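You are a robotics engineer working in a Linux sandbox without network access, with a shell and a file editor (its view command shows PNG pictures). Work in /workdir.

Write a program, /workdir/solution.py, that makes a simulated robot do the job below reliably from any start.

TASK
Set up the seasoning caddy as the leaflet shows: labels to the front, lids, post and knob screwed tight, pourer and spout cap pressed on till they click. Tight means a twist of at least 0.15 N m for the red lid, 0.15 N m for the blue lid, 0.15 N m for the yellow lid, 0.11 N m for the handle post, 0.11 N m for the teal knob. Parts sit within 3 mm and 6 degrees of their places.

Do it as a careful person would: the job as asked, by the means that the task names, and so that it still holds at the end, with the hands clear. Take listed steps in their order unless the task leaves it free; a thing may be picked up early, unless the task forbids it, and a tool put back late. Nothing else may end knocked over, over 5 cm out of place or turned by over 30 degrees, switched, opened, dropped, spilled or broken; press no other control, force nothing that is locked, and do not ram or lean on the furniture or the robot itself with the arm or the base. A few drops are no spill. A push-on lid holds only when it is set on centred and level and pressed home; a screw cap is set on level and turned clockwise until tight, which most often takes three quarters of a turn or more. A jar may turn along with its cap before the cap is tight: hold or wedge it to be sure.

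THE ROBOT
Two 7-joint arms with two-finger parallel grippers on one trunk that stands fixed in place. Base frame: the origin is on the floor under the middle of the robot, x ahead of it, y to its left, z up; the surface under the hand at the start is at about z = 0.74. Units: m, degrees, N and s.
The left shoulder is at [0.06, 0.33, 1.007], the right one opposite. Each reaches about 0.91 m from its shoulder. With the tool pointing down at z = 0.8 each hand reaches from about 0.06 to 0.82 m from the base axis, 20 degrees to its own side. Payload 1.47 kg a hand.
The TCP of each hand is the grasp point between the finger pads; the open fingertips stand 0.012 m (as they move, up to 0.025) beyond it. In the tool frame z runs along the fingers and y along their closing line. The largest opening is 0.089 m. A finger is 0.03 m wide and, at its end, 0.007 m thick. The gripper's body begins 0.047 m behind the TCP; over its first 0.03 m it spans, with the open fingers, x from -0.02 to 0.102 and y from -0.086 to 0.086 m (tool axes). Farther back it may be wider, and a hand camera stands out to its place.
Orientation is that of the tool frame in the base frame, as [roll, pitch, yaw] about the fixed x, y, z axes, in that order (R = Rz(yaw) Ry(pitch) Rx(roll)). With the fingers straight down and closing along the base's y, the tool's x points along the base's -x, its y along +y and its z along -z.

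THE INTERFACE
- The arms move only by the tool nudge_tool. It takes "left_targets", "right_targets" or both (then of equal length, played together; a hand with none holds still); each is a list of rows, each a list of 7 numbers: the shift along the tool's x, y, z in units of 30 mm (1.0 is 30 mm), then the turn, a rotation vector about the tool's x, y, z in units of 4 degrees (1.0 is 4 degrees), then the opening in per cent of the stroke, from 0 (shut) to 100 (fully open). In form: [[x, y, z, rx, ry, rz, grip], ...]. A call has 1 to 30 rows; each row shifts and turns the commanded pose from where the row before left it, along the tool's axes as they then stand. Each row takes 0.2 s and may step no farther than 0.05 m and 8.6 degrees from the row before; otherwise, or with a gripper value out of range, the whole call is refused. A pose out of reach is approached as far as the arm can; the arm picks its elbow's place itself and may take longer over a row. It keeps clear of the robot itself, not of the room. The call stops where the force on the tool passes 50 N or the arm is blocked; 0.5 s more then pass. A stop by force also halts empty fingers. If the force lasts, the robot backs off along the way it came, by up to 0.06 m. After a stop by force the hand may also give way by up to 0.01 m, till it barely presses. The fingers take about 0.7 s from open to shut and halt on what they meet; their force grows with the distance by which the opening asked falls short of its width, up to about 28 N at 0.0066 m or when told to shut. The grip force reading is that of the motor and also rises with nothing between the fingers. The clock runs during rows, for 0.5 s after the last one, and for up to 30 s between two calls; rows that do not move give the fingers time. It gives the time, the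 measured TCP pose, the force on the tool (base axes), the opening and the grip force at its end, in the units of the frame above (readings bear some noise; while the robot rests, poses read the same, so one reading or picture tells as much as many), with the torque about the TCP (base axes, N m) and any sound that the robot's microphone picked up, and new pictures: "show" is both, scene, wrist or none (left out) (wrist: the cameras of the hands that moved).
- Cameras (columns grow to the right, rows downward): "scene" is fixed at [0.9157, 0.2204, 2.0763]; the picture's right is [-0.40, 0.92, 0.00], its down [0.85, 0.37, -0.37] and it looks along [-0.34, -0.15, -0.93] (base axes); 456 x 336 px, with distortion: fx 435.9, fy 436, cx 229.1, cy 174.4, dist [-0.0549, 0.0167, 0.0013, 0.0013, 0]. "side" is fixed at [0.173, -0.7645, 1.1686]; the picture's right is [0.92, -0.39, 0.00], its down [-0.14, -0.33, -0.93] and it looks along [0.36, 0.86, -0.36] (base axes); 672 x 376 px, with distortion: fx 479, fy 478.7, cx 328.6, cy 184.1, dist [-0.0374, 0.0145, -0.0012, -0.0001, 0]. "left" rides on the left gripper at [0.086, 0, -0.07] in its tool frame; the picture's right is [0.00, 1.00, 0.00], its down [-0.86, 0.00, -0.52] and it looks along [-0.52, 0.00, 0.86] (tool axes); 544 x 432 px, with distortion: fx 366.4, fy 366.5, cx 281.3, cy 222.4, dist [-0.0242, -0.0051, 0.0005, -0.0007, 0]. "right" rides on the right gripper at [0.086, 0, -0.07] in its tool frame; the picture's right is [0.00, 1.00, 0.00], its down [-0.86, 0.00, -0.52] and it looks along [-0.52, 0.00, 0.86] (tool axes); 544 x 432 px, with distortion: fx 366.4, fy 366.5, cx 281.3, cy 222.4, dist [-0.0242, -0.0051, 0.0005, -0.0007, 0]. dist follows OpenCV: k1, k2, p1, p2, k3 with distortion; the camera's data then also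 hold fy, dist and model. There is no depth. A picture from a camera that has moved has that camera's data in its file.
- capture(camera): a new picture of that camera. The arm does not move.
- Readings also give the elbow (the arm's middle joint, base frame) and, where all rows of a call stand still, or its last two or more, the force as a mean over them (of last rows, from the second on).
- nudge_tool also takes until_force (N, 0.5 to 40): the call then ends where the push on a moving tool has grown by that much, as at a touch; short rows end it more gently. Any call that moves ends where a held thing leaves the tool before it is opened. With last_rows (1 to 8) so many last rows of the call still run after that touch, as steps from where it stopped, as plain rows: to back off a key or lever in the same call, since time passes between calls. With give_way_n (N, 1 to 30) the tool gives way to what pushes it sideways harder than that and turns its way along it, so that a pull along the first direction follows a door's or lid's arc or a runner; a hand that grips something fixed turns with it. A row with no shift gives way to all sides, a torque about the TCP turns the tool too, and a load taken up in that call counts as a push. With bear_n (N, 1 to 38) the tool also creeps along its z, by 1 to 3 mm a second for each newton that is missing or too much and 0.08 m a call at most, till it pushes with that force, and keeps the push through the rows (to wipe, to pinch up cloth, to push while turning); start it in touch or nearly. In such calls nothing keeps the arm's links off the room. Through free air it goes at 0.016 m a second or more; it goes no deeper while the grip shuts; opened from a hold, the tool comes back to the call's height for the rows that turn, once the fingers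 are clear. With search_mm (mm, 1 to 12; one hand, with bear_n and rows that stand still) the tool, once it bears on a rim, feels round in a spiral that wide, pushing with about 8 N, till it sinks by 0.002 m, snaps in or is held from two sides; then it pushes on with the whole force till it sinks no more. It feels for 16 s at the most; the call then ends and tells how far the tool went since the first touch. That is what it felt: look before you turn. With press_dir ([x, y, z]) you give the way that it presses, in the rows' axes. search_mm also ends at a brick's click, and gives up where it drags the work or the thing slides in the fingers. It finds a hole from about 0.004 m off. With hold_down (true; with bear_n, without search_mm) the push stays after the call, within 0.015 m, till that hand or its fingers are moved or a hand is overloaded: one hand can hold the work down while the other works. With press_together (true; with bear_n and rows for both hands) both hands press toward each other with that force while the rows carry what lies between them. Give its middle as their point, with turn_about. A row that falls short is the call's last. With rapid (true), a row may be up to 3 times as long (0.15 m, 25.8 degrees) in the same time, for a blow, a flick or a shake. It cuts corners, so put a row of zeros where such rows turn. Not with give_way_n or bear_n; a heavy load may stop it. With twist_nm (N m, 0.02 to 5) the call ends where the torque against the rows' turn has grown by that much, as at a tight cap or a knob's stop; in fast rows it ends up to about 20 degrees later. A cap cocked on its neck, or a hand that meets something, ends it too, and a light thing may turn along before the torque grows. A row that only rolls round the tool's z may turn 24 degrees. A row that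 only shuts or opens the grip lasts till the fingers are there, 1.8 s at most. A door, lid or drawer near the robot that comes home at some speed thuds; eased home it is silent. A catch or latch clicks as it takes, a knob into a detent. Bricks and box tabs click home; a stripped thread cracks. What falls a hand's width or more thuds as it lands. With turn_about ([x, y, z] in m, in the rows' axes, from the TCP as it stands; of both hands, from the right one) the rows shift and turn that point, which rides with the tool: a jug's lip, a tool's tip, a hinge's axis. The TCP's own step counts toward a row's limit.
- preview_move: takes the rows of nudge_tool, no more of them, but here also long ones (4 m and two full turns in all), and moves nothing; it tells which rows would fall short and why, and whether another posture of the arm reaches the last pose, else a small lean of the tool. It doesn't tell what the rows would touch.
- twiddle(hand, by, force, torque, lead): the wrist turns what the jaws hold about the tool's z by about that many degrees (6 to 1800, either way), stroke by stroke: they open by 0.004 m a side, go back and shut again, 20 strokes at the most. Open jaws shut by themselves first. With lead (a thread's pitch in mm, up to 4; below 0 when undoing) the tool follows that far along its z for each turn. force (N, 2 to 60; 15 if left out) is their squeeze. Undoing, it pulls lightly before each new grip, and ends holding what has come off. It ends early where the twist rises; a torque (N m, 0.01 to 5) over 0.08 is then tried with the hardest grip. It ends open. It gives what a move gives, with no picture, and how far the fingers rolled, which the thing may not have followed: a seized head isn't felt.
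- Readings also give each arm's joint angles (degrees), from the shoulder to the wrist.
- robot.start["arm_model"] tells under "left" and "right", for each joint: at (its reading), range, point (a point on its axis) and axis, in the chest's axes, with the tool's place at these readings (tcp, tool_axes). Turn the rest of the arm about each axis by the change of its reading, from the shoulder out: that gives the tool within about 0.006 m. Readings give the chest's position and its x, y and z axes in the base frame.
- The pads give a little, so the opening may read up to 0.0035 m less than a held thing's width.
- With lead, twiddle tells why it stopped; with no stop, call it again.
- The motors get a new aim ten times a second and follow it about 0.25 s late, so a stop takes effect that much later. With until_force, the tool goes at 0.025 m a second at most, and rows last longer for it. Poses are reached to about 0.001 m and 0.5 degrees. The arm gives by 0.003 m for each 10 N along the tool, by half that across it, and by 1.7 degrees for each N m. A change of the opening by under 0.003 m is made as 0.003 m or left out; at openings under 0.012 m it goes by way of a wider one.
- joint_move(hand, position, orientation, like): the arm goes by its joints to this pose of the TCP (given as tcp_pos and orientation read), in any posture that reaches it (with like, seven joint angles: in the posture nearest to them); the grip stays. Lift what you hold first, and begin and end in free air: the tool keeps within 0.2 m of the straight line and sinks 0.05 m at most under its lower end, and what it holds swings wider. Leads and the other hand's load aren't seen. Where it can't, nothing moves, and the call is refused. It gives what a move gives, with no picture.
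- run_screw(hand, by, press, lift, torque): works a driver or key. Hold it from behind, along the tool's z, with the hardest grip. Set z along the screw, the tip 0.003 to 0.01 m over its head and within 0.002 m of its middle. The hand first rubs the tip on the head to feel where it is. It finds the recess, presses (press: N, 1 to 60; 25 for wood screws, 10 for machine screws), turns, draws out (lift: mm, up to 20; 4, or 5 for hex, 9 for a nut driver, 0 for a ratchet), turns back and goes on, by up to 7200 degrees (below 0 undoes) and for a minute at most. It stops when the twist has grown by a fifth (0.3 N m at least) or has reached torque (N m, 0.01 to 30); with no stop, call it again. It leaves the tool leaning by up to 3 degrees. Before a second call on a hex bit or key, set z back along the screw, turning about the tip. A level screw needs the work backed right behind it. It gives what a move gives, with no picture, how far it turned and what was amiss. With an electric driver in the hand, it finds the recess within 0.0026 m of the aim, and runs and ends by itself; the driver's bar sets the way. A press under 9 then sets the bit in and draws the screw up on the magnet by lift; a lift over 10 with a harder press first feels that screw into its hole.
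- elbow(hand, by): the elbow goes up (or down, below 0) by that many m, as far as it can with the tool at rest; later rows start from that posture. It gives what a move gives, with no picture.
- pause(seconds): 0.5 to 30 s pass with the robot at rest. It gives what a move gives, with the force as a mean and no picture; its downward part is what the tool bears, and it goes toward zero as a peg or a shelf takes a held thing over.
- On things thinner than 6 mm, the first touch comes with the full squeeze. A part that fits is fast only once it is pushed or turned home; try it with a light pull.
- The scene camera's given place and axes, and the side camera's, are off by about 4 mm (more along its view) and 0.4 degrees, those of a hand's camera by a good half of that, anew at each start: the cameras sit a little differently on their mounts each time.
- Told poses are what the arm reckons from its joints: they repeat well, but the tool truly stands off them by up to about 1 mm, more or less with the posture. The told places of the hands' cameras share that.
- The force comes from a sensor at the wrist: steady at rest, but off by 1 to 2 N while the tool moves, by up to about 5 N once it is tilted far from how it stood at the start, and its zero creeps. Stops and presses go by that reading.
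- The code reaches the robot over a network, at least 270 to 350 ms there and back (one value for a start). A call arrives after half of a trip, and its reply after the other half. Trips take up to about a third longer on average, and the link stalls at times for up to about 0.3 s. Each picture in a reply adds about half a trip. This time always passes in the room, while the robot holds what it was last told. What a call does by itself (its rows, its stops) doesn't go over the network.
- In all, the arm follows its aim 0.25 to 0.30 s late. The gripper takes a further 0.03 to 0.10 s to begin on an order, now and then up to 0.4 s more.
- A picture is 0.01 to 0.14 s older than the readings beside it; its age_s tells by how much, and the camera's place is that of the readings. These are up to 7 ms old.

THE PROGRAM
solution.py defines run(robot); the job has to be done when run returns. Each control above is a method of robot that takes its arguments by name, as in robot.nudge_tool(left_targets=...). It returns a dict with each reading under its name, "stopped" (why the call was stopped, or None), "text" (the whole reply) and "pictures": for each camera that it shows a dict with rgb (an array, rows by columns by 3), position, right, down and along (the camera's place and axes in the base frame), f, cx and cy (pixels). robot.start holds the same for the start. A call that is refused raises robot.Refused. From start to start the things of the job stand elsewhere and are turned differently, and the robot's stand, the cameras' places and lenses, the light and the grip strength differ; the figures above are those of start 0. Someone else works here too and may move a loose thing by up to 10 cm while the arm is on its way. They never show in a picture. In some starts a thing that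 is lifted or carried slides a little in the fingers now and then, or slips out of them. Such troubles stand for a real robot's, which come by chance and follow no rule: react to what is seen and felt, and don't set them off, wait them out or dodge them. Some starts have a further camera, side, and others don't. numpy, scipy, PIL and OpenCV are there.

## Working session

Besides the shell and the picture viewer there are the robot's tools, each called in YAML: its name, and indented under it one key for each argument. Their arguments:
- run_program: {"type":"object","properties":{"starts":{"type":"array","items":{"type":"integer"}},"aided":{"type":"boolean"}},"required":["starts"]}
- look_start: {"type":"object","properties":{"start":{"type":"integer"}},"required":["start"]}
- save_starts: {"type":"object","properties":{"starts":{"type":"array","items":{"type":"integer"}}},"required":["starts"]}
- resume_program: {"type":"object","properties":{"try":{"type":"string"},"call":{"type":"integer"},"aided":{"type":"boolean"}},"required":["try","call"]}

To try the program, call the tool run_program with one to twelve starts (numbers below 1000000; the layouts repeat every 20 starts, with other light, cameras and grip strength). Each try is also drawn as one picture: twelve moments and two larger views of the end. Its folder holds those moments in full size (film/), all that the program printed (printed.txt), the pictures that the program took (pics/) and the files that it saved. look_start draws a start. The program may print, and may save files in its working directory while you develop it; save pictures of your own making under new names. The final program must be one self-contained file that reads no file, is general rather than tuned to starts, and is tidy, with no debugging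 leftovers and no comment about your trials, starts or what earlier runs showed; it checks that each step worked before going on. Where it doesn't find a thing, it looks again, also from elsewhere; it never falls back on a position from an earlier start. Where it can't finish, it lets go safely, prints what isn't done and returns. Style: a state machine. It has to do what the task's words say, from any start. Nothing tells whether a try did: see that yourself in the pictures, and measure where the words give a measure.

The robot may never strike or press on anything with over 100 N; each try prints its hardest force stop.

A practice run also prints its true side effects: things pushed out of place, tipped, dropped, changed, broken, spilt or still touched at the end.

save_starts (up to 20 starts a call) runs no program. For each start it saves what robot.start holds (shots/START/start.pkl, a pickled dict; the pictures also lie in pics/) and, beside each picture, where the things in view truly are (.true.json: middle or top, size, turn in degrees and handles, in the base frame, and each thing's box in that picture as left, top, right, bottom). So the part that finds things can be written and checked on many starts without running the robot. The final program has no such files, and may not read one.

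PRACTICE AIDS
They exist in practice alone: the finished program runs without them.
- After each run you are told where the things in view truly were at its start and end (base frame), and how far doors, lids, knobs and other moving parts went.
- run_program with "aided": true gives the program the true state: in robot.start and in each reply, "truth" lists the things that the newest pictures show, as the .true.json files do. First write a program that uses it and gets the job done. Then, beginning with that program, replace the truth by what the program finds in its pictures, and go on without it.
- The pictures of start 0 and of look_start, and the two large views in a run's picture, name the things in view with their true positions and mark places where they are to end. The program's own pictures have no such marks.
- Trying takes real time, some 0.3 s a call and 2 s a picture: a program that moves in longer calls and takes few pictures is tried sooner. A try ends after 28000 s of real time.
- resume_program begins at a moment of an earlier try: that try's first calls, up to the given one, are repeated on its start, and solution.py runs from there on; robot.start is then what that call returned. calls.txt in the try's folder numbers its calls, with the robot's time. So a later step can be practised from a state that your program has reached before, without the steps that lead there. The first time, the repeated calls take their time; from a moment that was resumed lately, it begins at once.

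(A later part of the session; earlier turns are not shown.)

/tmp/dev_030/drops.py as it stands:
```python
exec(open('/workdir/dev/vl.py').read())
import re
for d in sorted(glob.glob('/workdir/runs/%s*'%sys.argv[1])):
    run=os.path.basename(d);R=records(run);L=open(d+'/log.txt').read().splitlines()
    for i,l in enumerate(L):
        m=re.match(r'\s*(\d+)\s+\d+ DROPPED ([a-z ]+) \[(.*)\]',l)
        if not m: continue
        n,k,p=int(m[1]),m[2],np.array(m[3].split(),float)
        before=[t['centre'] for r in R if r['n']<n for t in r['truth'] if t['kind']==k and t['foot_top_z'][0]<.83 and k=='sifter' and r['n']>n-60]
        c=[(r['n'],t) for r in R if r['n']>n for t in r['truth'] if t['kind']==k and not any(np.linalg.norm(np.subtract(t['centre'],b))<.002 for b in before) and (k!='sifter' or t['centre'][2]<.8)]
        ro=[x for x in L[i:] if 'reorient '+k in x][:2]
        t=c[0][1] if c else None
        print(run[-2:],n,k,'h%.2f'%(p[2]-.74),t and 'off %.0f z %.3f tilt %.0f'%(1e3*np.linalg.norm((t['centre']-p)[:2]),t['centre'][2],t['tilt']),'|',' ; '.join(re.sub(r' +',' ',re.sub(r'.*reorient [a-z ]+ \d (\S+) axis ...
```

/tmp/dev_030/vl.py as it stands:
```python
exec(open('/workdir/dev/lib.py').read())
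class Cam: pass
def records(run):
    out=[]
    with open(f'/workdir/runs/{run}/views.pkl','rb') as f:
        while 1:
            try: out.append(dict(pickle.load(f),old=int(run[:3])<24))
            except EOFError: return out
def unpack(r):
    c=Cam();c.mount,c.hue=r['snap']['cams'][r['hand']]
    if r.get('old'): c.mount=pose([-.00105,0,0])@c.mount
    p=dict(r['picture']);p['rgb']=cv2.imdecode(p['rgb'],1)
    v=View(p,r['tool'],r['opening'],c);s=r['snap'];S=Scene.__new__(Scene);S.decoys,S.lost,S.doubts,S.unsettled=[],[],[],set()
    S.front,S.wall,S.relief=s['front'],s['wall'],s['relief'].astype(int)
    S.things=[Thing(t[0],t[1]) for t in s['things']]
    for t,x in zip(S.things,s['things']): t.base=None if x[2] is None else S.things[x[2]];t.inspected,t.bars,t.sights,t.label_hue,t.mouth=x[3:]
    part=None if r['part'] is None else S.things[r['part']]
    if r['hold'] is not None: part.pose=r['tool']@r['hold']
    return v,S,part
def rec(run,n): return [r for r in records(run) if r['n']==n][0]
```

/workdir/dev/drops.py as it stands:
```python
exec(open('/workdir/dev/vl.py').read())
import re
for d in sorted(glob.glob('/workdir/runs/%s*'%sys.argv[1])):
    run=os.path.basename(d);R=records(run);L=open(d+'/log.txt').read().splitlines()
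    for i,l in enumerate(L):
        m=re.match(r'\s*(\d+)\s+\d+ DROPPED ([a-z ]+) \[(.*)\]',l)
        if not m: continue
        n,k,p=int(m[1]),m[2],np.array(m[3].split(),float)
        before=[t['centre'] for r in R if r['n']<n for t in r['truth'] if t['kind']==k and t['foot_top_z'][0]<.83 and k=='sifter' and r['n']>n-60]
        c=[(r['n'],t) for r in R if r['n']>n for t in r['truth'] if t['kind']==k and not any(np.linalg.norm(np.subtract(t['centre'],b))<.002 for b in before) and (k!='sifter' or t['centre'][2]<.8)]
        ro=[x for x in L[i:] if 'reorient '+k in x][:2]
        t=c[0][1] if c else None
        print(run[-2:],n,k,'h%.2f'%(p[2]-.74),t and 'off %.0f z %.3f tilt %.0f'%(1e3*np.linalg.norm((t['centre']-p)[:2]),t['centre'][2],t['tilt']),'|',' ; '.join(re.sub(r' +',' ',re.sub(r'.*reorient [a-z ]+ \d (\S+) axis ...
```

run_program:
  starts: [80,81,82,83,84,85,86,87]
  aided: true

```text
start 80: the program ran to its end; ended at 2794 s after 1278 calls; force stops 0; side effects: none; picture: runs/031_start80/film.png
truly, at the start (base frame, m): bamboo caddy base middle [0.631, 0.003, 0.769], turned -91.0 degrees; garlic shaker middle [0.404, 0.266, 0.783], turned 2.0 degrees; sifter top middle [0.494, 0.294, 0.748], turned -67.0 degrees; salt shaker middle [0.53, 0.221, 0.783], turned 51.0 degrees; sifter top middle [0.521, -0.037, 0.748], turned 5.0 degrees; pepper shaker middle [0.502, 0.423, 0.783], turned -24.0 degrees; sifter top middle [0.461, -0.206, 0.748], turned -143.0 degrees; oyster sauce cruet middle [0.629, 0.253, 0.796], turned -1.0 degrees; teal spice spoon middle [0.521, -0.386, 0.802], turned -115.0 degrees; red lid middle [0.454, -0.076, 0.752], turned -128.0 degrees; blue lid middle [0.444, -0.001, 0.752], turned -115.0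 degrees; yellow lid middle [0.472, 0.101, 0.752], turned 63.0 degrees; green pourer middle [0.585, -0.201, 0.759], turned 55.0 degrees; black spout cap middle [0.515, -0.174, 0.751], turned -69.0 degrees; handle post middle [0.535, -0.123, 0.811], turned -72.0 degrees; teal knob middle [0.58, -0.268, 0.757], turned 10.0 degrees
truly, at the end (base frame, m): bamboo caddy base middle [0.631, 0.003, 0.769], turned -91.0 degrees; garlic shaker middle [0.634, 0.129, 0.793], turned -91.0 degrees; sifter top middle [0.634, 0.129, 0.836], turned -69.0 degrees; salt shaker middle [0.53, 0.221, 0.783], turned 51.0 degrees; sifter top middle [0.401, 0.07, 0.748], turned -65.0 degrees; pepper shaker middle [0.502, 0.423, 0.783], turned -24.0 degrees; sifter top middle [0.461, -0.206, 0.748], turned -143.0 degrees; oyster sauce cruet middle [0.629, 0.253, 0.796], turned -1.0 degrees; teal spice spoon middle [0.596, 0.004, 0.827], turned 88.0 degrees; red lid middle [0.646, 0.056, 0.774], turned -53.0 degrees; blue lid middle [0.443, -0.001, 0.752], turned -115.0 degrees; yellow lid middle [0.472, 0.101, 0.752], turned 63.0 degrees; green pourer middle [0.585, -0.201, 0.759], turned 55.0 degrees; black spout cap middle [0.515, -0.174, 0.751], turned -69.0 degrees; handle post middle [0.651, 0.003, 0.841], turned -103.0 degrees; teal knob middle [0.651, 0.003, 0.917], turned 27.0 degrees
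DROPPED sifter call 97 h 0.13
Trouble in 'carry': test drop
DROPPED red lid call 201 h 0.14
Trouble in 'carry': test drop
SKIP red lid on the garlic call 621
DROPPED knob call 664 h 0.21
Trouble in 'carry': test drop
DROPPED spoon call 782 h 0.09
Trouble in 'carry': test drop
The spoon sits the wrong way, so it is taken out again.
SKIP spoon on the caddy call 1275
The caddy is set up.

start 81: the program ran to its end; ended at 1976 s after 761 calls; force stops 0; side effects: none; picture: runs/031_start81/film.png
truly, at the start (base frame, m): bamboo caddy base middle [0.498, 0.049, 0.769], turned 93.0 degrees; garlic shaker middle [0.307, 0.164, 0.783], turned 79.0 degrees; sifter top middle [0.648, 0.263, 0.748], turned -164.0 degrees; salt shaker middle [0.414, 0.351, 0.783], turned -154.0 degrees; sifter top middle [0.609, 0.128, 0.748], turned 142.0 degrees; pepper shaker middle [0.388, 0.152, 0.783], turned -106.0 degrees; sifter top middle [0.3, -0.237, 0.748], turned 111.0 degrees; oyster sauce cruet middle [0.328, 0.359, 0.796], turned 159.0 degrees; teal spice spoon middle [0.318, -0.316, 0.802], turned -71.0 degrees; red lid middle [0.462, -0.207, 0.752], turned 5.0 degrees; blue lid middle [0.333, 0.004, 0.752], turned -66.0 degrees; yellow lid middle [0.344, 0.078, 0.752], turned -73.0 degrees; green pourer middle [0.409, -0.147, 0.759], turned -94.0 degrees; black spout cap middle [0.403, -0.101, 0.751], turned -104.0 degrees; handle post middle [0.603, -0.223, 0.811], turned -73.0 degrees; teal knob middle [0.365, -0.226, 0.757], turned -113.0 degrees
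truly, at the end (base frame, m): bamboo caddy base middle [0.498, 0.049, 0.769], turned 93.0 degrees; garlic shaker middle [0.505, -0.076, 0.793], turned 91.0 degrees; sifter top middle [0.648, 0.263, 0.748], turned -164.0 degrees; salt shaker middle [0.414, 0.351, 0.783], turned -154.0 degrees; sifter top middle [0.505, -0.076, 0.836], turned -155.0 degrees; pepper shaker middle [0.388, 0.152, 0.783], turned -106.0 degrees; sifter top middle [0.3, -0.237, 0.748], turned 111.0 degrees; oyster sauce cruet middle [0.328, 0.359, 0.796], turned 159.0 degrees; teal spice spoon middle [0.373, -0.186, 0.746], turned -178.0 degrees; red lid middle [0.505, -0.076, 0.836], turned -152.0 degrees; blue lid middle [0.333, 0.004, 0.752], turned -66.0 degrees; yellow lid middle [0.344, 0.078, 0.752], turned -73.0 degrees; green pourer middle [0.351, -0.188, 0.759], turned -87.0 degrees; black spout cap middle [0.4, -0.095, 0.751], turned -103.0 degrees; handle post middle [0.478, 0.048, 0.841], turned -70.0 degrees; teal knob middle [0.427, -0.106, 0.759], turned 108.0 degrees
DROPPED sifter call 96 h 0.13
Trouble in 'carry': test drop
DROPPED red lid call 199 h 0.14
Trouble in 'carry': test drop
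DROPPED knob call 304 h 0.23
Trouble in 'carry': test drop
Trouble in 'plan': no way to take the knob to its place
Trouble in 'plan': no way to take the knob to its place
Trouble in 'plan': no way to take the knob to its place
Trouble in 'plan': no way to take the knob to its place
Trouble in 'plan': no way to take the knob to its place
Trouble in 'plan': no way to take the knob to its place
Trouble in 'plan': no way to take the knob to its place
Trouble in 'plan': no way to take the knob to its place
Trouble in 'plan': no way to take the knob to its place
SKIP knob on the post call 528
DROPPED spoon call 549 h 0.11
Trouble in 'carry': test drop
Trouble in 'plan': no way to take the spoon to its place
Trouble in 'plan': no way to take the spoon to its place
Trouble in 'plan': no way to take the spoon to its place
Trouble in 'plan': no way to take the spoon to its place
Trouble in 'plan': no way to take the spoon to its place
Trouble in 'plan': no way to take the spoon to its place
Trouble in 'plan': no way to take the spoon to its place
Trouble in 'plan': no way to take the spoon to its place
Trouble in 'plan': no way to take the spoon to its place
SKIP spoon on the caddy call 758
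The caddy is set up.

start 82: the program ran to its end; ended at 2429 s after 1057 calls; force stops 0; side effects: none; picture: runs/031_start82/film.png
truly, at the start (base frame, m): bamboo caddy base middle [0.656, -0.044, 0.769], turned -91.0 degrees; garlic shaker middle [0.616, 0.2, 0.783], turned -138.0 degrees; sifter top middle [0.554, -0.01, 0.748], turned 88.0 degrees; salt shaker middle [0.518, 0.298, 0.783], turned -62.0 degrees; sifter top middle [0.352, -0.038, 0.748], turned -75.0 degrees; pepper shaker middle [0.445, 0.385, 0.783], turned 156.0 degrees; sifter top middle [0.542, 0.121, 0.748], turned 5.0 degrees; oyster sauce cruet middle [0.735, 0.331, 0.796], turned 48.0 degrees; teal spice spoon middle [0.481, -0.313, 0.802], turned -95.0 degrees; red lid middle [0.412, -0.04, 0.752], turned -90.0 degrees; blue lid middle [0.486, 0.005, 0.752], turned -118.0 degrees; yellow lid middle [0.466, 0.125, 0.752], turned -65.0 degrees; green pourer middle [0.517, -0.151, 0.759], turned 160.0 degrees; black spout cap middle [0.548, -0.069, 0.749], turned 10.0 degrees; handle post middle [0.626, -0.277, 0.811], turned -75.0 degrees; teal knob middle [0.45, -0.23, 0.757], turned -79.0 degrees
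truly, at the end (base frame, m): bamboo caddy base middle [0.651, -0.039, 0.769], turned -95.0 degrees; garlic shaker middle [0.662, 0.085, 0.793], turned -97.0 degrees; sifter top middle [0.533, -0.038, 0.748], turned 93.0 degrees; salt shaker middle [0.518, 0.298, 0.783], turned -62.0 degrees; sifter top middle [0.352, -0.038, 0.748], turned -75.0 degrees; pepper shaker middle [0.445, 0.385, 0.783], turned 156.0 degrees; sifter top middle [0.612, 0.106, 0.778], turned -20.0 degrees; oyster sauce cruet middle [0.735, 0.331, 0.796], turned 48.0 degrees; teal spice spoon middle [0.572, -0.266, 0.747], turned -103.0 degrees; red lid middle [0.662, 0.085, 0.836], turned 11.0 degrees; blue lid middle [0.486, 0.005, 0.752], turned -118.0 degrees; yellow lid middle [0.466, 0.125, 0.752], turned -65.0 degrees; green pourer middle [0.517, -0.151, 0.759], turned 160.0 degrees; black spout cap middle [0.548, -0.069, 0.749], turned 10.0 degrees; handle post middle [0.671, -0.041, 0.841], turned -80.0 degrees; teal knob middle [0.671, -0.041, 0.917], turned -125.0 degrees
DROPPED sifter call 96 h 0.13
Trouble in 'carry': test drop
SKIP sifter on the garlic call 513
DROPPED red lid call 533 h 0.14
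Trouble in 'carry': test drop
DROPPED knob call 671 h 0.24
Trouble in 'carry': test drop
DROPPED spoon call 782 h 0.13
Trouble in 'carry': test drop
Trouble in 'hand_over': the left hand didn't get hold of the spoon
Trouble in 'hand_over': the left hand didn't get hold of the spoon
Trouble in 'hand_over': the left hand didn't get hold of the spoon
Trouble in 'hand_over': the left hand didn't get hold of the spoon
Trouble in 'hand_over': the left hand didn't get hold of the spoon
SKIP spoon on the caddy call 1052
The caddy is set up.

start 83: the program ran to its end; ended at 1432 s after 564 calls; force stops 0; side effects: none; picture: runs/031_start83/film.png
truly, at the start (base frame, m): bamboo caddy base middle [0.529, 0.061, 0.769], turned -83.0 degrees; garlic shaker middle [0.322, 0.423, 0.783], turned -124.0 degrees; sifter top middle [0.589, 0.275, 0.748], turned 102.0 degrees; salt shaker middle [0.406, 0.132, 0.783], turned -93.0 degrees; sifter top middle [0.354, -0.158, 0.748], turned -123.0 degrees; pepper shaker middle [0.37, 0.33, 0.783], turned 119.0 degrees; sifter top middle [0.459, 0.272, 0.748], turned 155.0 degrees; oyster sauce cruet middle [0.529, 0.39, 0.796], turned -81.0 degrees; teal spice spoon middle [0.304, -0.303, 0.802], turned -83.0 degrees; red lid middle [0.299, -0.006, 0.752], turned -117.0 degrees; blue lid middle [0.304, 0.104, 0.752], turned -92.0 degrees; yellow lid middle [0.297, 0.192, 0.752], turned -22.0 degrees; green pourer middle [0.406, -0.034, 0.759], turned -117.0 degrees; black spout cap middle [0.453, -0.198, 0.751], turned -123.0 degrees; handle post middle [0.541, -0.137, 0.811], turned -111.0 degrees; teal knob middle [0.537, -0.258, 0.757], turned -82.0 degrees
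truly, at the end (base frame, m): bamboo caddy base middle [0.529, 0.061, 0.769], turned -83.0 degrees; garlic shaker middle [0.514, 0.185, 0.793], turned -85.0 degrees; sifter top middle [0.514, 0.185, 0.836], turned 75.0 degrees; salt shaker middle [0.406, 0.132, 0.783], turned -93.0 degrees; sifter top middle [0.354, -0.158, 0.748], turned -123.0 degrees; pepper shaker middle [0.37, 0.33, 0.783], turned 119.0 degrees; sifter top middle [0.488, 0.35, 0.748], turned 150.0 degrees; oyster sauce cruet middle [0.529, 0.39, 0.796], turned -81.0 degrees; teal spice spoon middle [0.496, 0.056, 0.827], turned -83.0 degrees; red lid middle [0.514, 0.185, 0.836], turned 0.0 degrees; blue lid middle [0.304, 0.104, 0.752], turned -92.0 degrees; yellow lid middle [0.297, 0.192, 0.752], turned -22.0 degrees; green pourer middle [0.406, -0.034, 0.759], turned -117.0 degrees; black spout cap middle [0.453, -0.198, 0.751], turned -123.0 degrees; handle post middle [0.549, 0.063, 0.841], turned -104.0 degrees; teal knob middle [0.549, 0.063, 0.917], turned -132.0 degrees
DROPPED sifter call 104 h 0.13
Trouble in 'carry': test drop
Trouble in 'grasp': the fingers don't have the red lid by its width
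DROPPED red lid call 180 h 0.13
Trouble in 'carry': test drop
DROPPED knob call 348 h 0.21
Trouble in 'carry': test drop
DROPPED spoon call 457 h 0.12
Trouble in 'carry': test drop
The spoon sits the wrong way, so it is taken out again.
The caddy is set up.

start 84: the program ran to its end; ended at 1213 s after 461 calls; force stops 0; side effects: none; picture: runs/031_start84/film.png
truly, at the start (base frame, m): bamboo caddy base middle [0.61, 0.126, 0.769], turned 91.0 degrees; garlic shaker middle [0.439, 0.348, 0.783], turned -12.0 degrees; sifter top middle [0.543, -0.155, 0.748], turned -85.0 degrees; salt shaker middle [0.65, 0.407, 0.783], turned 82.0 degrees; sifter top middle [0.476, -0.009, 0.748], turned 38.0 degrees; pepper shaker middle [0.564, 0.366, 0.783], turned 17.0 degrees; sifter top middle [0.501, 0.092, 0.748], turned -10.0 degrees; oyster sauce cruet middle [0.391, 0.218, 0.796], turned -33.0 degrees; teal spice spoon middle [0.504, -0.274, 0.802], turned -115.0 degrees; red lid middle [0.44, -0.087, 0.752], turned -68.0 degrees; blue lid middle [0.433, 0.059, 0.752], turned -88.0 degrees; yellow lid middle [0.394, 0.143, 0.752], turned -109.0 degrees; green pourer middle [0.504, -0.078, 0.759], turned -76.0 degrees; black spout cap middle [0.346, -0.12, 0.751], turned -77.0 degrees; handle post middle [0.654, -0.151, 0.811], turned -122.0 degrees; teal knob middle [0.415, -0.18, 0.757], turned -68.0 degrees
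truly, at the end (base frame, m): bamboo caddy base middle [0.609, 0.125, 0.769], turned 91.0 degrees; garlic shaker middle [0.61, 0.001, 0.793], turned 88.0 degrees; sifter top middle [0.543, -0.155, 0.748], turned -85.0 degrees; salt shaker middle [0.65, 0.407, 0.783], turned 82.0 degrees; sifter top middle [0.61, 0.0, 0.836], turned 35.0 degrees; pepper shaker middle [0.564, 0.366, 0.783], turned 17.0 degrees; sifter top middle [0.501, 0.092, 0.748], turned -10.0 degrees; oyster sauce cruet middle [0.391, 0.218, 0.796], turned -33.0 degrees; teal spice spoon middle [0.642, 0.126, 0.827], turned 91.0 degrees; red lid middle [0.61, 0.001, 0.836], turned 13.0 degrees; blue lid middle [0.433, 0.059, 0.752], turned -88.0 degrees; yellow lid middle [0.394, 0.143, 0.752], turned -109.0 degrees; green pourer middle [0.499, -0.084, 0.759], turned -83.0 degrees; black spout cap middle [0.346, -0.12, 0.751], turned -77.0 degrees; handle post middle [0.589, 0.125, 0.841], turned -122.0 degrees; teal knob middle [0.589, 0.125, 0.917], turned 39.0 degrees
DROPPED sifter call 101 h 0.13
Trouble in 'carry': test drop
DROPPED red lid call 163 h 0.15
Trouble in 'carry': test drop
DROPPED knob call 284 h 0.20
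Trouble in 'carry': test drop
DROPPED spoon call 406 h 0.06
Trouble in 'carry': test drop
The caddy is set up.

start 85: the program ran to its end; ended at 1548 s after 604 calls; force stops 0; side effects: none; picture: runs/031_start85/film.png
truly, at the start (base frame, m): bamboo caddy base middle [0.586, 0.134, 0.769], turned -90.0 degrees; garlic shaker middle [0.454, 0.466, 0.783], turned 11.0 degrees; sifter top middle [0.672, 0.436, 0.748], turned -85.0 degrees; salt shaker middle [0.587, 0.432, 0.783], turned 20.0 degrees; sifter top middle [0.487, 0.283, 0.748], turned -134.0 degrees; pepper shaker middle [0.688, 0.079, 0.783], turned 161.0 degrees; sifter top middle [0.676, -0.069, 0.748], turned -27.0 degrees; oyster sauce cruet middle [0.396, 0.321, 0.796], turned 77.0 degrees; teal spice spoon middle [0.488, -0.255, 0.802], turned -82.0 degrees; red lid middle [0.428, 0.031, 0.752], turned -63.0 degrees; blue lid middle [0.403, 0.104, 0.752], turned -107.0 degrees; yellow lid middle [0.438, 0.209, 0.752], turned -125.0 degrees; green pourer middle [0.519, -0.085, 0.759], turned -52.0 degrees; black spout cap middle [0.432, -0.034, 0.751], turned -106.0 degrees; handle post middle [0.687, -0.015, 0.811], turned -88.0 degrees; teal knob middle [0.405, -0.109, 0.757], turned -13.0 degrees
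truly, at the end (base frame, m): bamboo caddy base middle [0.583, 0.136, 0.769], turned -92.0 degrees; garlic shaker middle [0.588, 0.261, 0.793], turned -94.0 degrees; sifter top middle [0.588, 0.261, 0.836], turned -90.0 degrees; salt shaker middle [0.587, 0.432, 0.783], turned 20.0 degrees; sifter top middle [0.482, 0.13, 0.748], turned 90.0 degrees; pepper shaker middle [0.688, 0.079, 0.783], turned 161.0 degrees; sifter top middle [0.676, -0.069, 0.748], turned -27.0 degrees; oyster sauce cruet middle [0.396, 0.321, 0.796], turned 77.0 degrees; teal spice spoon middle [0.55, 0.136, 0.827], turned -92.0 degrees; red lid middle [0.588, 0.261, 0.836], turned 135.0 degrees; blue lid middle [0.403, 0.104, 0.752], turned -107.0 degrees; yellow lid middle [0.438, 0.209, 0.752], turned -125.0 degrees; green pourer middle [0.519, -0.085, 0.759], turned -52.0 degrees; black spout cap middle [0.432, -0.034, 0.751], turned -106.0 degrees; handle post middle [0.603, 0.135, 0.841], turned -1.0 degrees; teal knob middle [0.603, 0.135, 0.917], turned -123.0 degrees
DROPPED sifter call 94 h 0.13
Trouble in 'carry': test drop
DROPPED red lid call 201 h 0.14
Trouble in 'carry': test drop
DROPPED knob call 334 h 0.20
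Trouble in 'carry': test drop
DROPPED spoon call 480 h 0.13
Trouble in 'carry': test drop
The spoon sits the wrong way, so it is taken out again.
The spoon sits the wrong way, so it is taken out again.
The caddy is set up.

start 86: the program ran to its end; ended at 1510 s after 583 calls; force stops 0; side effects: none; picture: runs/031_start86/film.png
truly, at the start (base frame, m): bamboo caddy base middle [0.637, 0.047, 0.769], turned -87.0 degrees; garlic shaker middle [0.485, 0.132, 0.783], turned 5.0 degrees; sifter top middle [0.528, -0.069, 0.748], turned -141.0 degrees; salt shaker middle [0.524, 0.294, 0.783], turned -177.0 degrees; sifter top middle [0.704, 0.284, 0.748], turned -172.0 degrees; pepper shaker middle [0.456, 0.233, 0.783], turned 3.0 degrees; sifter top middle [0.369, 0.205, 0.748], turned -112.0 degrees; oyster sauce cruet middle [0.697, 0.375, 0.796], turned 26.0 degrees; teal spice spoon middle [0.559, -0.352, 0.802], turned -76.0 degrees; red lid middle [0.453, -0.058, 0.752], turned 57.0 degrees; blue lid middle [0.43, 0.018, 0.752], turned -106.0 degrees; yellow lid middle [0.397, 0.122, 0.752], turned -153.0 degrees; green pourer middle [0.501, -0.197, 0.759], turned -80.0 degrees; black spout cap middle [0.407, -0.152, 0.751], turned -117.0 degrees; handle post middle [0.678, -0.254, 0.811], turned -120.0 degrees; teal knob middle [0.577, -0.224, 0.757], turned 24.0 degrees
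truly, at the end (base frame, m): bamboo caddy base middle [0.637, 0.047, 0.769], turned -87.0 degrees; garlic shaker middle [0.631, 0.172, 0.793], turned -89.0 degrees; sifter top middle [0.528, -0.069, 0.748], turned -141.0 degrees; salt shaker middle [0.524, 0.294, 0.783], turned -177.0 degrees; sifter top middle [0.631, 0.172, 0.836], turned 122.0 degrees; pepper shaker middle [0.456, 0.233, 0.783], turned 3.0 degrees; sifter top middle [0.369, 0.205, 0.748], turned -112.0 degrees; oyster sauce cruet middle [0.697, 0.375, 0.796], turned 26.0 degrees; teal spice spoon middle [0.603, 0.046, 0.827], turned -88.0 degrees; red lid middle [0.631, 0.172, 0.836], turned 41.0 degrees; blue lid middle [0.425, 0.022, 0.752], turned -107.0 degrees; yellow lid middle [0.397, 0.122, 0.752], turned -153.0 degrees; green pourer middle [0.501, -0.197, 0.759], turned -80.0 degrees; black spout cap middle [0.364, -0.146, 0.751], turned -130.0 degrees; handle post middle [0.657, 0.048, 0.841], turned 3.0 degrees; teal knob middle [0.657, 0.048, 0.917], turned 157.0 degrees
DROPPED sifter call 94 h 0.13
Trouble in 'carry': test drop
DROPPED red lid call 198 h 0.14
Trouble in 'carry': test drop
DROPPED knob call 386 h 0.06
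Trouble in 'carry': test drop
DROPPED spoon call 509 h 0.09
Trouble in 'carry': test drop
The caddy is set up.

start 87: the program ran to its end; ended at 2075 s after 812 calls; force stops 0; side effects: none; picture: runs/031_start87/film.png
truly, at the start (base frame, m): bamboo caddy base middle [0.595, -0.013, 0.769], turned -100.0 degrees; garlic shaker middle [0.348, 0.385, 0.783], turned 156.0 degrees; sifter top middle [0.467, 0.075, 0.748], turned -13.0 degrees; salt shaker middle [0.438, 0.436, 0.783], turned -166.0 degrees; sifter top middle [0.339, -0.2, 0.748], turned -30.0 degrees; pepper shaker middle [0.399, 0.244, 0.783], turned -179.0 degrees; sifter top middle [0.357, -0.384, 0.748], turned 59.0 degrees; oyster sauce cruet middle [0.512, 0.246, 0.796], turned 89.0 degrees; teal spice spoon middle [0.365, -0.299, 0.802], turned -77.0 degrees; red lid middle [0.372, -0.061, 0.752], turned -124.0 degrees; blue lid middle [0.397, 0.044, 0.752], turned -91.0 degrees; yellow lid middle [0.368, 0.153, 0.752], turned -80.0 degrees; green pourer middle [0.435, -0.146, 0.759], turned -96.0 degrees; black spout cap middle [0.437, -0.05, 0.751], turned -116.0 degrees; handle post middle [0.573, -0.241, 0.811], turned -101.0 degrees; teal knob middle [0.461, -0.26, 0.757], turned -70.0 degrees
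truly, at the end (base frame, m): bamboo caddy base middle [0.592, -0.012, 0.769], turned -101.0 degrees; garlic shaker middle [0.616, 0.111, 0.793], turned -103.0 degrees; sifter top middle [0.616, 0.111, 0.836], turned 156.0 degrees; salt shaker middle [0.438, 0.436, 0.783], turned -166.0 degrees; sifter top middle [0.339, -0.2, 0.748], turned -30.0 degrees; pepper shaker middle [0.399, 0.244, 0.783], turned -179.0 degrees; sifter top middle [0.357, -0.384, 0.748], turned 59.0 degrees; oyster sauce cruet middle [0.512, 0.246, 0.796], turned 89.0 degrees; teal spice spoon middle [0.409, -0.177, 0.745], turned 8.0 degrees; red lid middle [0.616, 0.111, 0.836], turned -178.0 degrees; blue lid middle [0.397, 0.044, 0.752], turned -91.0 degrees; yellow lid middle [0.368, 0.153, 0.752], turned -80.0 degrees; green pourer middle [0.435, -0.146, 0.759], turned -96.0 degrees; black spout cap middle [0.437, -0.05, 0.751], turned -116.0 degrees; handle post middle [0.612, -0.016, 0.841], turned -51.0 degrees; teal knob middle [0.612, -0.016, 0.917], turned 173.0 degrees
DROPPED sifter call 132 h 0.13
Trouble in 'carry': test drop
DROPPED red lid call 237 h 0.14
Trouble in 'carry': test drop
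Trouble in 'hand_over': the hands can't meet with the red lid
Trouble in 'hand_over': the hands can't meet with the red lid
DROPPED knob call 452 h 0.21
Trouble in 'carry': test drop
DROPPED spoon call 595 h 0.11
Trouble in 'carry': test drop
Trouble in 'plan': no way to take the spoon to its place
Trouble in 'plan': no way to take the spoon to its place
Trouble in 'plan': no way to take the spoon to its place
Trouble in 'plan': no way to take the spoon to its place
Trouble in 'plan': no way to take the spoon to its place
Trouble in 'plan': no way to take the spoon to its place
Trouble in 'plan': no way to take the spoon to its place
Trouble in 'plan': no way to take the spoon to its place
Trouble in 'plan': no way to take the spoon to its place
SKIP spoon on the caddy call 809
The caddy is set up.
```

```bash
cd /workdir
cat dev/lg.sh; awk '$1>=782 && $1<=960' runs/031_start80/log.txt | cut -c1-190 | head -120
```

```text
#!/bin/bash
# lg.sh RUN FROM TO [grep-v pattern]
awk -v a=$2 -v b=$3 '$1>=a && $1<=b' /workdir/runs/$1/log.txt | grep -v "${4:-XXXX}" | sed -E 's/stopped in row ([0-9]+) \((left|right) hand\)/row \1/; s/the force on the tool changed by as muc/touch/; s/nudge_tool //; s/ tilt 0.0\/0.0//; s/ dyaw -?0.0$//; s/  +/ /g; s/ \[\] / /; s/ Mz .*//' | cut -c1-150
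 782   1781 DROPPED spoon [ 0.536 -0.304  0.886]
 782   1781 PRINT Trouble in 'carry': test drop
 782   1781 recover spoon right
 784   1785 choose spoon right
 784   1785 search spoon right
 797   1808 choose spoon right
 797   1808 inspect spoon right
 801   1819     reorient spoon 1 0.76 axis -20 err [ 2.4 -1.2  0.1] tilt 90.0/89.0 dyaw -179.9 [-110.0]
 802   1824     MISS [-1.3 -0.1  0.6]
 806   1832     reorient spoon 2 0.66 axis -20 err [ 2.1 -1.2  0.1] tilt 90.0/89.0 dyaw 179.9 [-110.0]
 806   1832 plan spoon right
 806   1832 approach spoon right tilt 0 yaw -20 q [ 4. 15. -2. 80.  1. 85. 22.]
 810   1845     refit caddy 0.76 shown 0.40 moved [ 1.  -0.3] err [-0.5 -0.2 -0.3] tilt 0.0/0.0 dyaw -0.3
 810   1845     refit spoon 0.82 shown 0.50 moved [-0.3  1. ] err [ 1.7 -0.5  0.1] tilt 90.0/89.0 dyaw 179.6
 812   1848     refit caddy 0.76 shown 0.40 moved [ 0. -0.] err [-0.5 -0.2 -0.3] tilt 0.0/0.0 dyaw -0.3
 812   1848     refit spoon 0.82 shown 0.50 moved [-0. -0.] err [ 1.7 -0.5  0.1] tilt 90.0/89.0 dyaw 179.6
 812   1848     refit spoon 0.82 shown 0.50 moved [-0.  0.] err [ 1.7 -0.5  0.1] tilt 90.0/89.0 dyaw 179.6
 814   1856     nudge_tool {'until_force': 4.0}  [] z 0.9244 op 0.0279 F [1. 1. 0.] Mz 0.03
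 815   1863     nudge_tool {'until_force': 4.0}  [] z 0.7749 op 0.0279 F [1. 1. 1.] Mz 0.01
 816   1865     nudge_tool {'until_force': 4.0}  [] z 0.7659 op 0.0279 F [1. 1. 1.] Mz 0.03
 816   1865     MISS [ 0.7  1.  -2.5]
 816   1865 grasp spoon right
 820   1876     MISS [-0.5 -1.2 -0.7]
 822   1878     hold off 0.4 x -62.7 z 20.8 err [ 1.8 -0.5 -0.4] tilt 89.6/89.0 dyaw -179.4
 822   1878 hand_over spoon right
 826   1890     MISS [-0.2  0.1 -1.5]
 829   1894     hold off 0.2 x -62.7 z 21.0 err [-0.1  1.3  1.1] tilt 44.7/44.0 dyaw -179.7
 831   1903     nudge_tool {'until_force': 4}  [] z 1.0300 op 0.0459 F [-0.  0. -0.] Mz 0.06
 831   1903     MISS [ 0.8 -1.  -0.8]
 837   1921     MISS [-0.7 -1.  -1.4]
 839   1924 carry spoon left
 842   1932 seat spoon left tilt 0 yaw 179 q [  31.   33.    0.   76.   -0.   72. -150.]
 843   1933     hold off 0.7 x -0.5 z 114.8 err [-0.5  0.2  0.8] tilt 0.2/1.0 dyaw -179.5
 843   1933     refit caddy 0.66 shown 0.77 moved [0.5 1.1] err [-0.   0.9 -0.3] tilt 0.0/0.0 dyaw -0.0
 845   1940     nudge_tool {'until_force': 5} stopped in row 24 (left hand): the force on the tool changed by as muc [] z 0.8862 op 0.0275 F [-0. -0.  0.] Mz 0.02
 845   1940 settle spoon left
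 847   1944 check spoon left
 852   1953     refit caddy 0.76 shown 0.81 moved [-0.7 -1. ] err [-0.7 -0.1 -0.3] tilt 0.0/0.0 dyaw -0.1
 852   1953 PRINT The spoon sits the wrong way, so it is taken out again.
 852   1953 choose spoon left
 852   1953 inspect spoon left
 852   1953 plan spoon left
 852   1953 approach spoon left tilt 0 yaw -1 q [32. 33. -0. 77.  0. 71. 30.]
 856   1961     refit caddy 0.77 shown 0.53 moved [-0.  -0.3] err [-0.8 -0.4 -0.3] tilt 0.0/0.0 dyaw -0.1
 858   1964     refit caddy 0.73 shown 0.41 moved [ 0.4 -0. ] err [-0.3 -0.4 -0.3] tilt 0.0/0.0 dyaw -0.1
 858   1964     refit spoon 0.00 shown 0.00 moved [0. 0.] err [ 1.   0.4 -0.2] tilt 0.0/1.0 dyaw 0.9
 858   1964 recover spoon left
 859   1966 choose spoon left
 859   1966 search spoon left
 872   1991     refit caddy 0.67 shown 1.93 moved [-0.1 -0.1] err [-0.4 -0.4 -0.3] tilt 0.0/0.0 dyaw -0.1
 872   1991 choose spoon left
 872   1991 search spoon left
 875   2001     MISS [ 0.7 -1.   0.6]
 880   2008     MISS [ 0.6 -1.7  0.2]
 911   2057     MISS [-0.9  0.4 -0.9]
 912   2059     MISS [ 0.2 -1.1  0.5]
 924   2082     refit caddy 0.64 shown 3.19 moved [0.3 0.4] err [-0.1 -0.1 -0.3] tilt 0.0/0.0 dyaw -0.4
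 924   2082 choose spoon left
 924   2082 search spoon left
 927   2100     MISS [ 1.2 -0.1  0.3]
 937   2115     MISS [-0.8 -1.   0.9]
 956   2149     MISS [-1.  -0.6  0.2]
```

```bash
cd /workdir; dev/lg.sh 031_start82 782 900 'refit\|MISS' | head -50; grep -n "def agreement" -A22 dev/p4_vision.py
```

```text
 782 1725 DROPPED spoon [ 0.515 -0.248 0.924]
 782 1725 PRINT Trouble in 'carry': test drop
 782 1725 recover spoon right
 784 1728 choose spoon right
 784 1728 search spoon right
 797 1751 choose spoon right
 797 1751 inspect spoon right
 801 1761 reorient spoon 1 0.72 axis -18 err [ 1.4 -2.3 -2.9] tilt 90.0/87.0 dyaw 174.6 [-103.0]
 805 1773 reorient spoon 2 0.57 axis -21 err [ 0.8 -3.9 -2.9] tilt 90.0/87.0 dyaw 171.9 [-103.0]
 805 1773 plan spoon right
 805 1773 approach spoon right tilt 0 yaw -21 q [ 6. 9. -0. 89. 0. 83. 27.]
 813 1797 {'until_force': 4.0} z 0.9252 op 0.0281 F [ 0. -2. 0.]
 814 1804 {'until_force': 4.0} z 0.7752 op 0.0281 F [-0. -2. 0.]
 815 1806 {'until_force': 4.0} z 0.7657 op 0.0281 F [ 0. -2. 0.]
 815 1806 grasp spoon right
 820 1817 hold off 3.9 x -62.0 z 24.8 err [-2.3 -0.1 -2.7] tilt 86.5/87.0 dyaw 175.3
 820 1817 hand_over spoon right
 828 1835 hold off 1.3 x -62.0 z 24.8 err [ 1.4 -0.4 -4.4] tilt 44.8/45.0 dyaw 126.1
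 831 1845 {'until_force': 4} z 1.0305 op 0.0459 F [-0. 0. 0.]
 838 1864 PRINT Trouble in 'hand_over': the left hand didn't get hold of the spoon
 838 1864 recover spoon right
 839 1866 choose spoon right
 839 1866 carry spoon right
 843 1876 set_down spoon right tilt 3 yaw -18 q [ 4. 24. 2. 113. 1. 46. 24.]
 844 1877 hold off 0.0 x -62.0 z 24.8 err [-2.6 0.7 -2.9] tilt 90.0/90.0 dyaw -179.3
 845 1880 {'until_force': 4.0} z 0.7694 op 0.0099 F [-0. -2. 1.]
 848 1885 choose spoon right
 848 1885 inspect spoon right
 854 1899 reorient spoon 1 0.77 axis -18 err [ 1. -2.2 -2.9] tilt 90.0/87.0 dyaw 174.7 [-103.0]
 858 1911 reorient spoon 2 0.58 axis -21 err [ 0.8 -3.7 -2.9] tilt 90.0/87.0 dyaw 172.1 [-103.0]
 858 1911 plan spoon right
 858 1911 approach spoon right tilt 0 yaw -21 q [ 6. 9. -0. 89. 0. 83. 27.]
 866 1935 {'until_force': 4.0} z 0.9254 op 0.0281 F [-1. -2. 0.]
 867 1942 {'until_force': 4.0} z 0.7754 op 0.0281 F [-0. -2. 0.]
 868 1943 {'until_force': 4.0} z 0.7665 op 0.0281 F [-1. -2. 0.]
 868 1943 grasp spoon right
 874 1956 hold off 5.3 x -62.2 z 26.3 err [-4.2 0.3 -2.7] tilt 85.2/87.0 dyaw 177.1
 874 1956 hand_over spoon right
 880 1970 hold off 1.4 x -62.2 z 26.3 err [ 0.9 -2. -5.7] tilt 45.2/47.0 dyaw 135.1
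 883 1980 {'until_force': 4} z 1.0295 op 0.0452 F [-0. 0. 0.]
 892 2002 PRINT Trouble in 'hand_over': the left hand didn't get hold of the spoon
 892 2002 recover spoon right
 893 2004 choose spoon right
 893 2004 carry spoon right
 896 2011 set_down spoon right tilt 5 yaw -18 q [ 3. 25. 3. 112. 1. 48. 24.]
 897 2013 hold off 0.1 x -62.2 z 26.3 err [-5.5 1.4 -2.2] tilt 89.8/91.0 dyaw -177.6
 898 2017 {'until_force': 4.0} row 12: the force on the tool changed by as mu z 0.7701 op 0.0099 F [-1. -2. 1.]
253:def agreement(shape, T, views, others):
254-    """How well the pictures show a placed shape's colours, from 0 to 1, and how many times over they show it."""
255-    shares, shown = [], []
256-    for prism, points, normals in shape.paint:
257-        upper = normals @ T[2, :3] > -0.9
258-        points, normals, total, like = outward(T, points[upper]), normals[upper] @ T[:3, :3].T, 0.0, 0.0
259-        for view in views if upper.any() else ():
260-            facing = dot(normals, unit(view.eye - points))
261-            weight = facing * (facing > 0.2) * view.shows(points, shape, T, others)
262-            like += weight @ likeness(sample(view.tint, view.project(points)), prism.colour)
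263-            total += weight.sum()
264-        shares += [like / total] if total > 1 else []
265-        shown += [total / len(points)] if upper.any() else []
266-    return np.mean(shares) if shares else 0.0, np.mean(shown)
267-
268-
269-def colour_layers(shape, rest):
270-    """Level cuts through a resting shape: colour, height, points inside and points just outside."""
271-    layers = []
272-    for prism, points, normals in shape.paint:
273-        wire, top = outward(rest, prism.wire), outward(rest, points[normals @ rest[2, :3] > 0.6])
274-        hull = cv2.convexHull(wire[:, :2].astype(np.float32))[:, 0]
275-        rim = np.linspace(hull, np.roll(hull, 1, axis=0), 4).reshape(-1, 2)
```

```bash
cd /workdir; dev/lg.sh 031_start87 237 450 'refit\|MISS' | head -60;  python3 dev/drops.py 031 2>&1 | tail -40
```

```text
 237 496 DROPPED red lid [ 0.483 -0.012 0.889]
 237 496 PRINT Trouble in 'carry': test drop
 237 496 recover red lid left
 239 499 choose red lid left
 239 499 search red lid left
 252 523 choose red lid left
 252 523 inspect red lid left
 257 537 reorient red lid 1 0.64 axis 168 err [ 0.6 -0.1 -0.1] tilt 90.0/90.0 dyaw -0.0 [-102.0]
 261 549 reorient red lid 2 0.59 axis -12 err [ 0.4 -0.6 -0.1] tilt 90.0/90.0 dyaw -0.0 [-102.0]
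 261 549 plan red lid left
 261 549 approach red lid right tilt 0 yaw -12 q [37. 19. -1. 71. 0. 91. 48.]
 275 610 {'until_force': 4.0} z 0.9513 op 0.0616 F [0. 0. 0.]
 276 617 {'until_force': 4.0} z 0.8019 op 0.0616 F [0. 1. 0.]
 277 619 {'until_force': 4.0} z 0.7777 op 0.0616 F [ 0. 0. -0.]
 277 619 grasp red lid right
 282 632 hold off 0.0 x -13.2 z 15.9 err [ 0.3 -0.2 -0.2] tilt 90.0/90.0
 282 632 hand_over red lid right
 282 632 PRINT Trouble in 'hand_over': the hands can't meet with the red lid
 282 632 recover red lid right
 284 636 choose red lid right
 284 636 carry red lid right
 287 644 set_down red lid right tilt 0 yaw 80 q [ 50. 37. -4. 92. 3. 51. -36.]
 288 645 hold off 0.0 x -13.2 z 15.9 err [-0.1 1.4 0.6] tilt 89.7/89.0
 289 648 {'until_force': 4.0} row 12: the force on the tool changed by as mu z 0.7779 op 0.0435 F [0. 1. 0.]
 292 652 choose red lid right
 292 652 inspect red lid right
 292 652 plan red lid right
 292 652 approach red lid right tilt 0 yaw 80 q [ 45. 34. 2. 47. -1. 99. -33.]
 300 696 {'until_force': 4.0} z 0.9512 op 0.0624 F [0. 0. 0.]
 301 703 {'until_force': 4.0} z 0.8021 op 0.0624 F [0. 0. 0.]
 302 705 {'until_force': 4.0} z 0.7774 op 0.0624 F [-0. 0. 0.]
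 302 705 grasp red lid right
 307 718 hold off 0.0 x -13.0 z 15.6 err [ 0.3 1.6 -0.6] tilt 90.0/90.0
 307 718 hand_over red lid right
 307 718 PRINT Trouble in 'hand_over': the hands can't meet with the red lid
 307 718 recover red lid right
 309 722 choose red lid right
 309 722 carry red lid right
 313 731 set_down red lid right tilt 0 yaw 80 q [ 40. 27. 1. 108. -1. 45. -39.]
 314 732 hold off 0.0 x -13.0 z 15.6 err [-0. 1. 0.2] tilt 89.7/90.0
 315 736 {'until_force': 4.0} row 11: the force on the tool changed by as mu z 0.7779 op 0.0435 F [-0. 1. 0.]
 318 740 choose red lid right
 318 740 inspect red lid right
 318 740 plan red lid right
 318 740 approach red lid left tilt 30 yaw 80 q [ 15. -1. 6. 106. 31. 71. 92.]
 329 759 recover red lid left
 332 764 choose red lid left
 332 764 search red lid left
 345 788 choose red lid left
 345 788 inspect red lid left
 349 799 reorient red lid 1 0.68 axis 80 err [ 0.2 0.2 -0.1] tilt 90.0/90.0 dyaw 0.0 [-10.0]
 353 812 reorient red lid 2 0.63 axis 80 err [-0. 0. -0.1] tilt 90.0/90.0 dyaw -0.0 [-10.0]
 353 812 plan red lid left
 353 812 approach red lid left tilt 30 yaw 80 q [ 16. 15. 8. 125. 43. 41. 71.]
 361 830 {'until_force': 4.0} z 0.7725 op 0.0621 F [-0. -0. -0.]
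 361 830 grasp red lid left
 365 837 hold off 0.0 x -22.9 z 25.3 err [-0.3 -1.2 -0.4] tilt 90.0/90.0
 365 837 carry red lid left
 369 846 set_down red lid left tilt 60 yaw 81 q [ 49. 45. -0. 92. -42. 91. 148.]
 370 847 hold off 0.0 x -22.9 z 25.3 err [ 0. -0. -0.9] tilt 0.4/0.0
80 97 sifter h0.14 off 104 z 0.749 tilt 180 | 0.91 [ 0.3 0.6 -0.5] 180.0/180.0 ; 0.80 [ 0.2 0.5 -0.5] 180.0/180.0
80 201 red lid h0.15 off 60 z 0.775 tilt 126 | 
80 664 knob h0.23 off 92 z 0.757 tilt 180 | 0.61 [-0.2 -0.7 -0.1] 180.0/180.0 ; 0.58 [-0.5 -0.7 -0.1] 180.0/180.0
80 782 spoon h0.15 off 69 z 0.745 tilt 89 | 0.76 [ 2.4 -1.2 0.1] 90.0/89.0 ; 0.66 [ 2.1 -1.2 0.1] 90.0/89.0
81 96 sifter h0.13 off 50 z 0.749 tilt 180 | 0.90 [-0.5 -0.3 -0.5] 180.0/180.0 ; 0.77 [-0.6 -0.2 -0.5] 180.0/180.0
81 199 red lid h0.15 off 19 z 0.752 tilt 0 | 0.87 [-0.9 -0.6 -0.8] 180.0/0.0 ; 0.71 [-1. -0.5 -0.8] 0.0/0.0
81 304 knob h0.24 off 26 z 0.759 tilt 66 | 0.73 [-0.3 0.1 -0.3] 66.0/66.0 ; 0.66 [-0.2 0.1 -0.3] 66.0/66.0
81 549 spoon h0.17 off 64 z 0.746 tilt 90 | 0.83 [-0.3 -1.8 -0.9] 90.0/90.0 ; 0.69 [-0.3 -1.7 -0.9] 90.0/90.0
82 96 sifter h0.14 off 2 z 0.778 tilt 0 | 
82 533 red lid h0.15 off 31 z 0.752 tilt 0 | 0.82 [-0.2 0.2 -0.8] 0.0/0.0 ; 0.59 [-0.1 0.1 -0.8] 0.0/0.0
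82 671 knob h0.26 off 55 z 0.757 tilt 180 | 0.70 [ 0.1 -0.7 -0.1] 180.0/180.0 ; 0.67 [-0.1 -0.3 -0.1] 180.0/180.0
82 782 spoon h0.18 off 62 z 0.748 tilt 87 | 0.72 [ 1.4 -2.3 -2.9] 90.0/87.0 ; 0.57 [ 0.8 -3.9 -2.9] 90.0/87.0
83 104 sifter h0.14 off 121 z 0.748 tilt 0 | 
83 180 red lid h0.15 off 81 z 0.752 tilt 180 | 0.60 [-0.6 -0.2 -0.8] 0.0/180.0 ; 0.50 [-1.8 -0.6 -0.8] 180.0/180.0
83 348 knob h0.22 off 144 z 0.757 tilt 180 | 0.69 [-0.3 -0.7 -0.1] 180.0/180.0 ; 0.68 [-0.2 -0.4 -0.1] 180.0/180.0
83 457 spoon h0.18 off 63 z 0.745 tilt 89 | 0.76 [-0.6 -2.6 0.1] 90.0/89.0 ; 0.58 [-0.6 -2.6 0.1] 90.0/89.0
84 101 sifter h0.14 off 4 z 0.748 tilt 0 | 0.98 [ 0.3 -0.1 0.5] 0.0/0.0 ; 0.72 [-0.3 0.3 0.5] 0.0/0.0
84 163 red lid h0.16 off 147 z 0.752 tilt 0 | 0.75 [ 0.4 -0.6 -0.8] 0.0/0.0 ; 0.61 [ 0.3 -0.5 -0.8] 180.0/0.0
84 284 knob h0.22 off 89 z 0.757 tilt 180 | 0.55 [-0.1 -0.5 -0.1] 180.0/180.0 ; 0.65 [-0.4 -0.3 -0.1] 180.0/180.0
84 406 spoon h0.12 off 2 z 0.802 tilt 5 | 
85 94 sifter h0.14 off 46 z 0.749 tilt 180 | 0.88 [ 0.3 0.1 -0.5] 180.0/180.0 ; 0.73 [ 0.2 0.1 -0.5] 180.0/180.0
85 201 red lid h0.15 off 2 z 0.752 tilt 0 | 0.86 [-0. 0.5 -0.8] 0.0/0.0 ; 0.62 [-0.2 0.4 -0.8] 0.0/0.0
85 334 knob h0.22 off 152 z 0.757 tilt 180 | 0.64 [-0.6 0.5 -0.1] 180.0/180.0 ; 0.67 [-0.7 0.1 -0.1] 180.0/180.0
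85 480 spoon h0.19 off 101 z 0.746 tilt 90 | 0.84 [-0. -1.4 -0.9] 90.0/90.0 ; 0.77 [ 0. -1.3 -0.9] 90.0/90.0
86 94 sifter h0.14 off 125 z 0.749 tilt 180 | 0.91 [ 0.4 -0.3 -0.5] 180.0/180.0 ; 0.71 [ 0.6 -0.3 -0.5] 180.0/180.0
86 198 red lid h0.15 off 71 z 0.752 tilt 180 | 0.71 [ 0.8 -0.1 -0.8] 180.0/180.0 ; 0.53 [ 0.2 -0.3 -0.8] 180.0/180.0
86 386 knob h0.08 off 86 z 0.757 tilt 180 | 0.58 [-0.2 -0.5 -0.1] 180.0/180.0 ; 0.66 [-0.3 -0.3 -0.1] 180.0/180.0
86 509 spoon h0.15 off 97 z 0.746 tilt 90 | 0.84 [-1.1 -1.2 -0.9] 90.0/90.0 ; 0.82 [-1.1 -1.2 -0.9] 90.0/90.0
87 132 sifter h0.14 off 174 z 0.749 tilt 180 | 0.91 [ 0. -0.3 -0.5] 180.0/180.0 ; 0.71 [-0.1 -0.4 -0.5] 180.0/180.0
87 237 red lid h0.15 off 32 z 0.762 tilt 90 | 0.64 [ 0.6 -0.1 -0.1] 90.0/90.0 ; 0.59 [ 0.4 -0.6 -0.1] 90.0/90.0
87 452 knob h0.23 off 257 z 0.757 tilt 180 | 0.65 [ 0.7 0.7 -0.1] 180.0/180.0 ; 0.69 [ 0.5 1. -0.1] 180.0/180.0
87 595 spoon h0.16 off 70 z 0.745 tilt 89 | 0.79 [-0.2 1.9 0.1] 90.0/89.0 ; 0.70 [-0.3 1.9 0.1] 90.0/89.0
```

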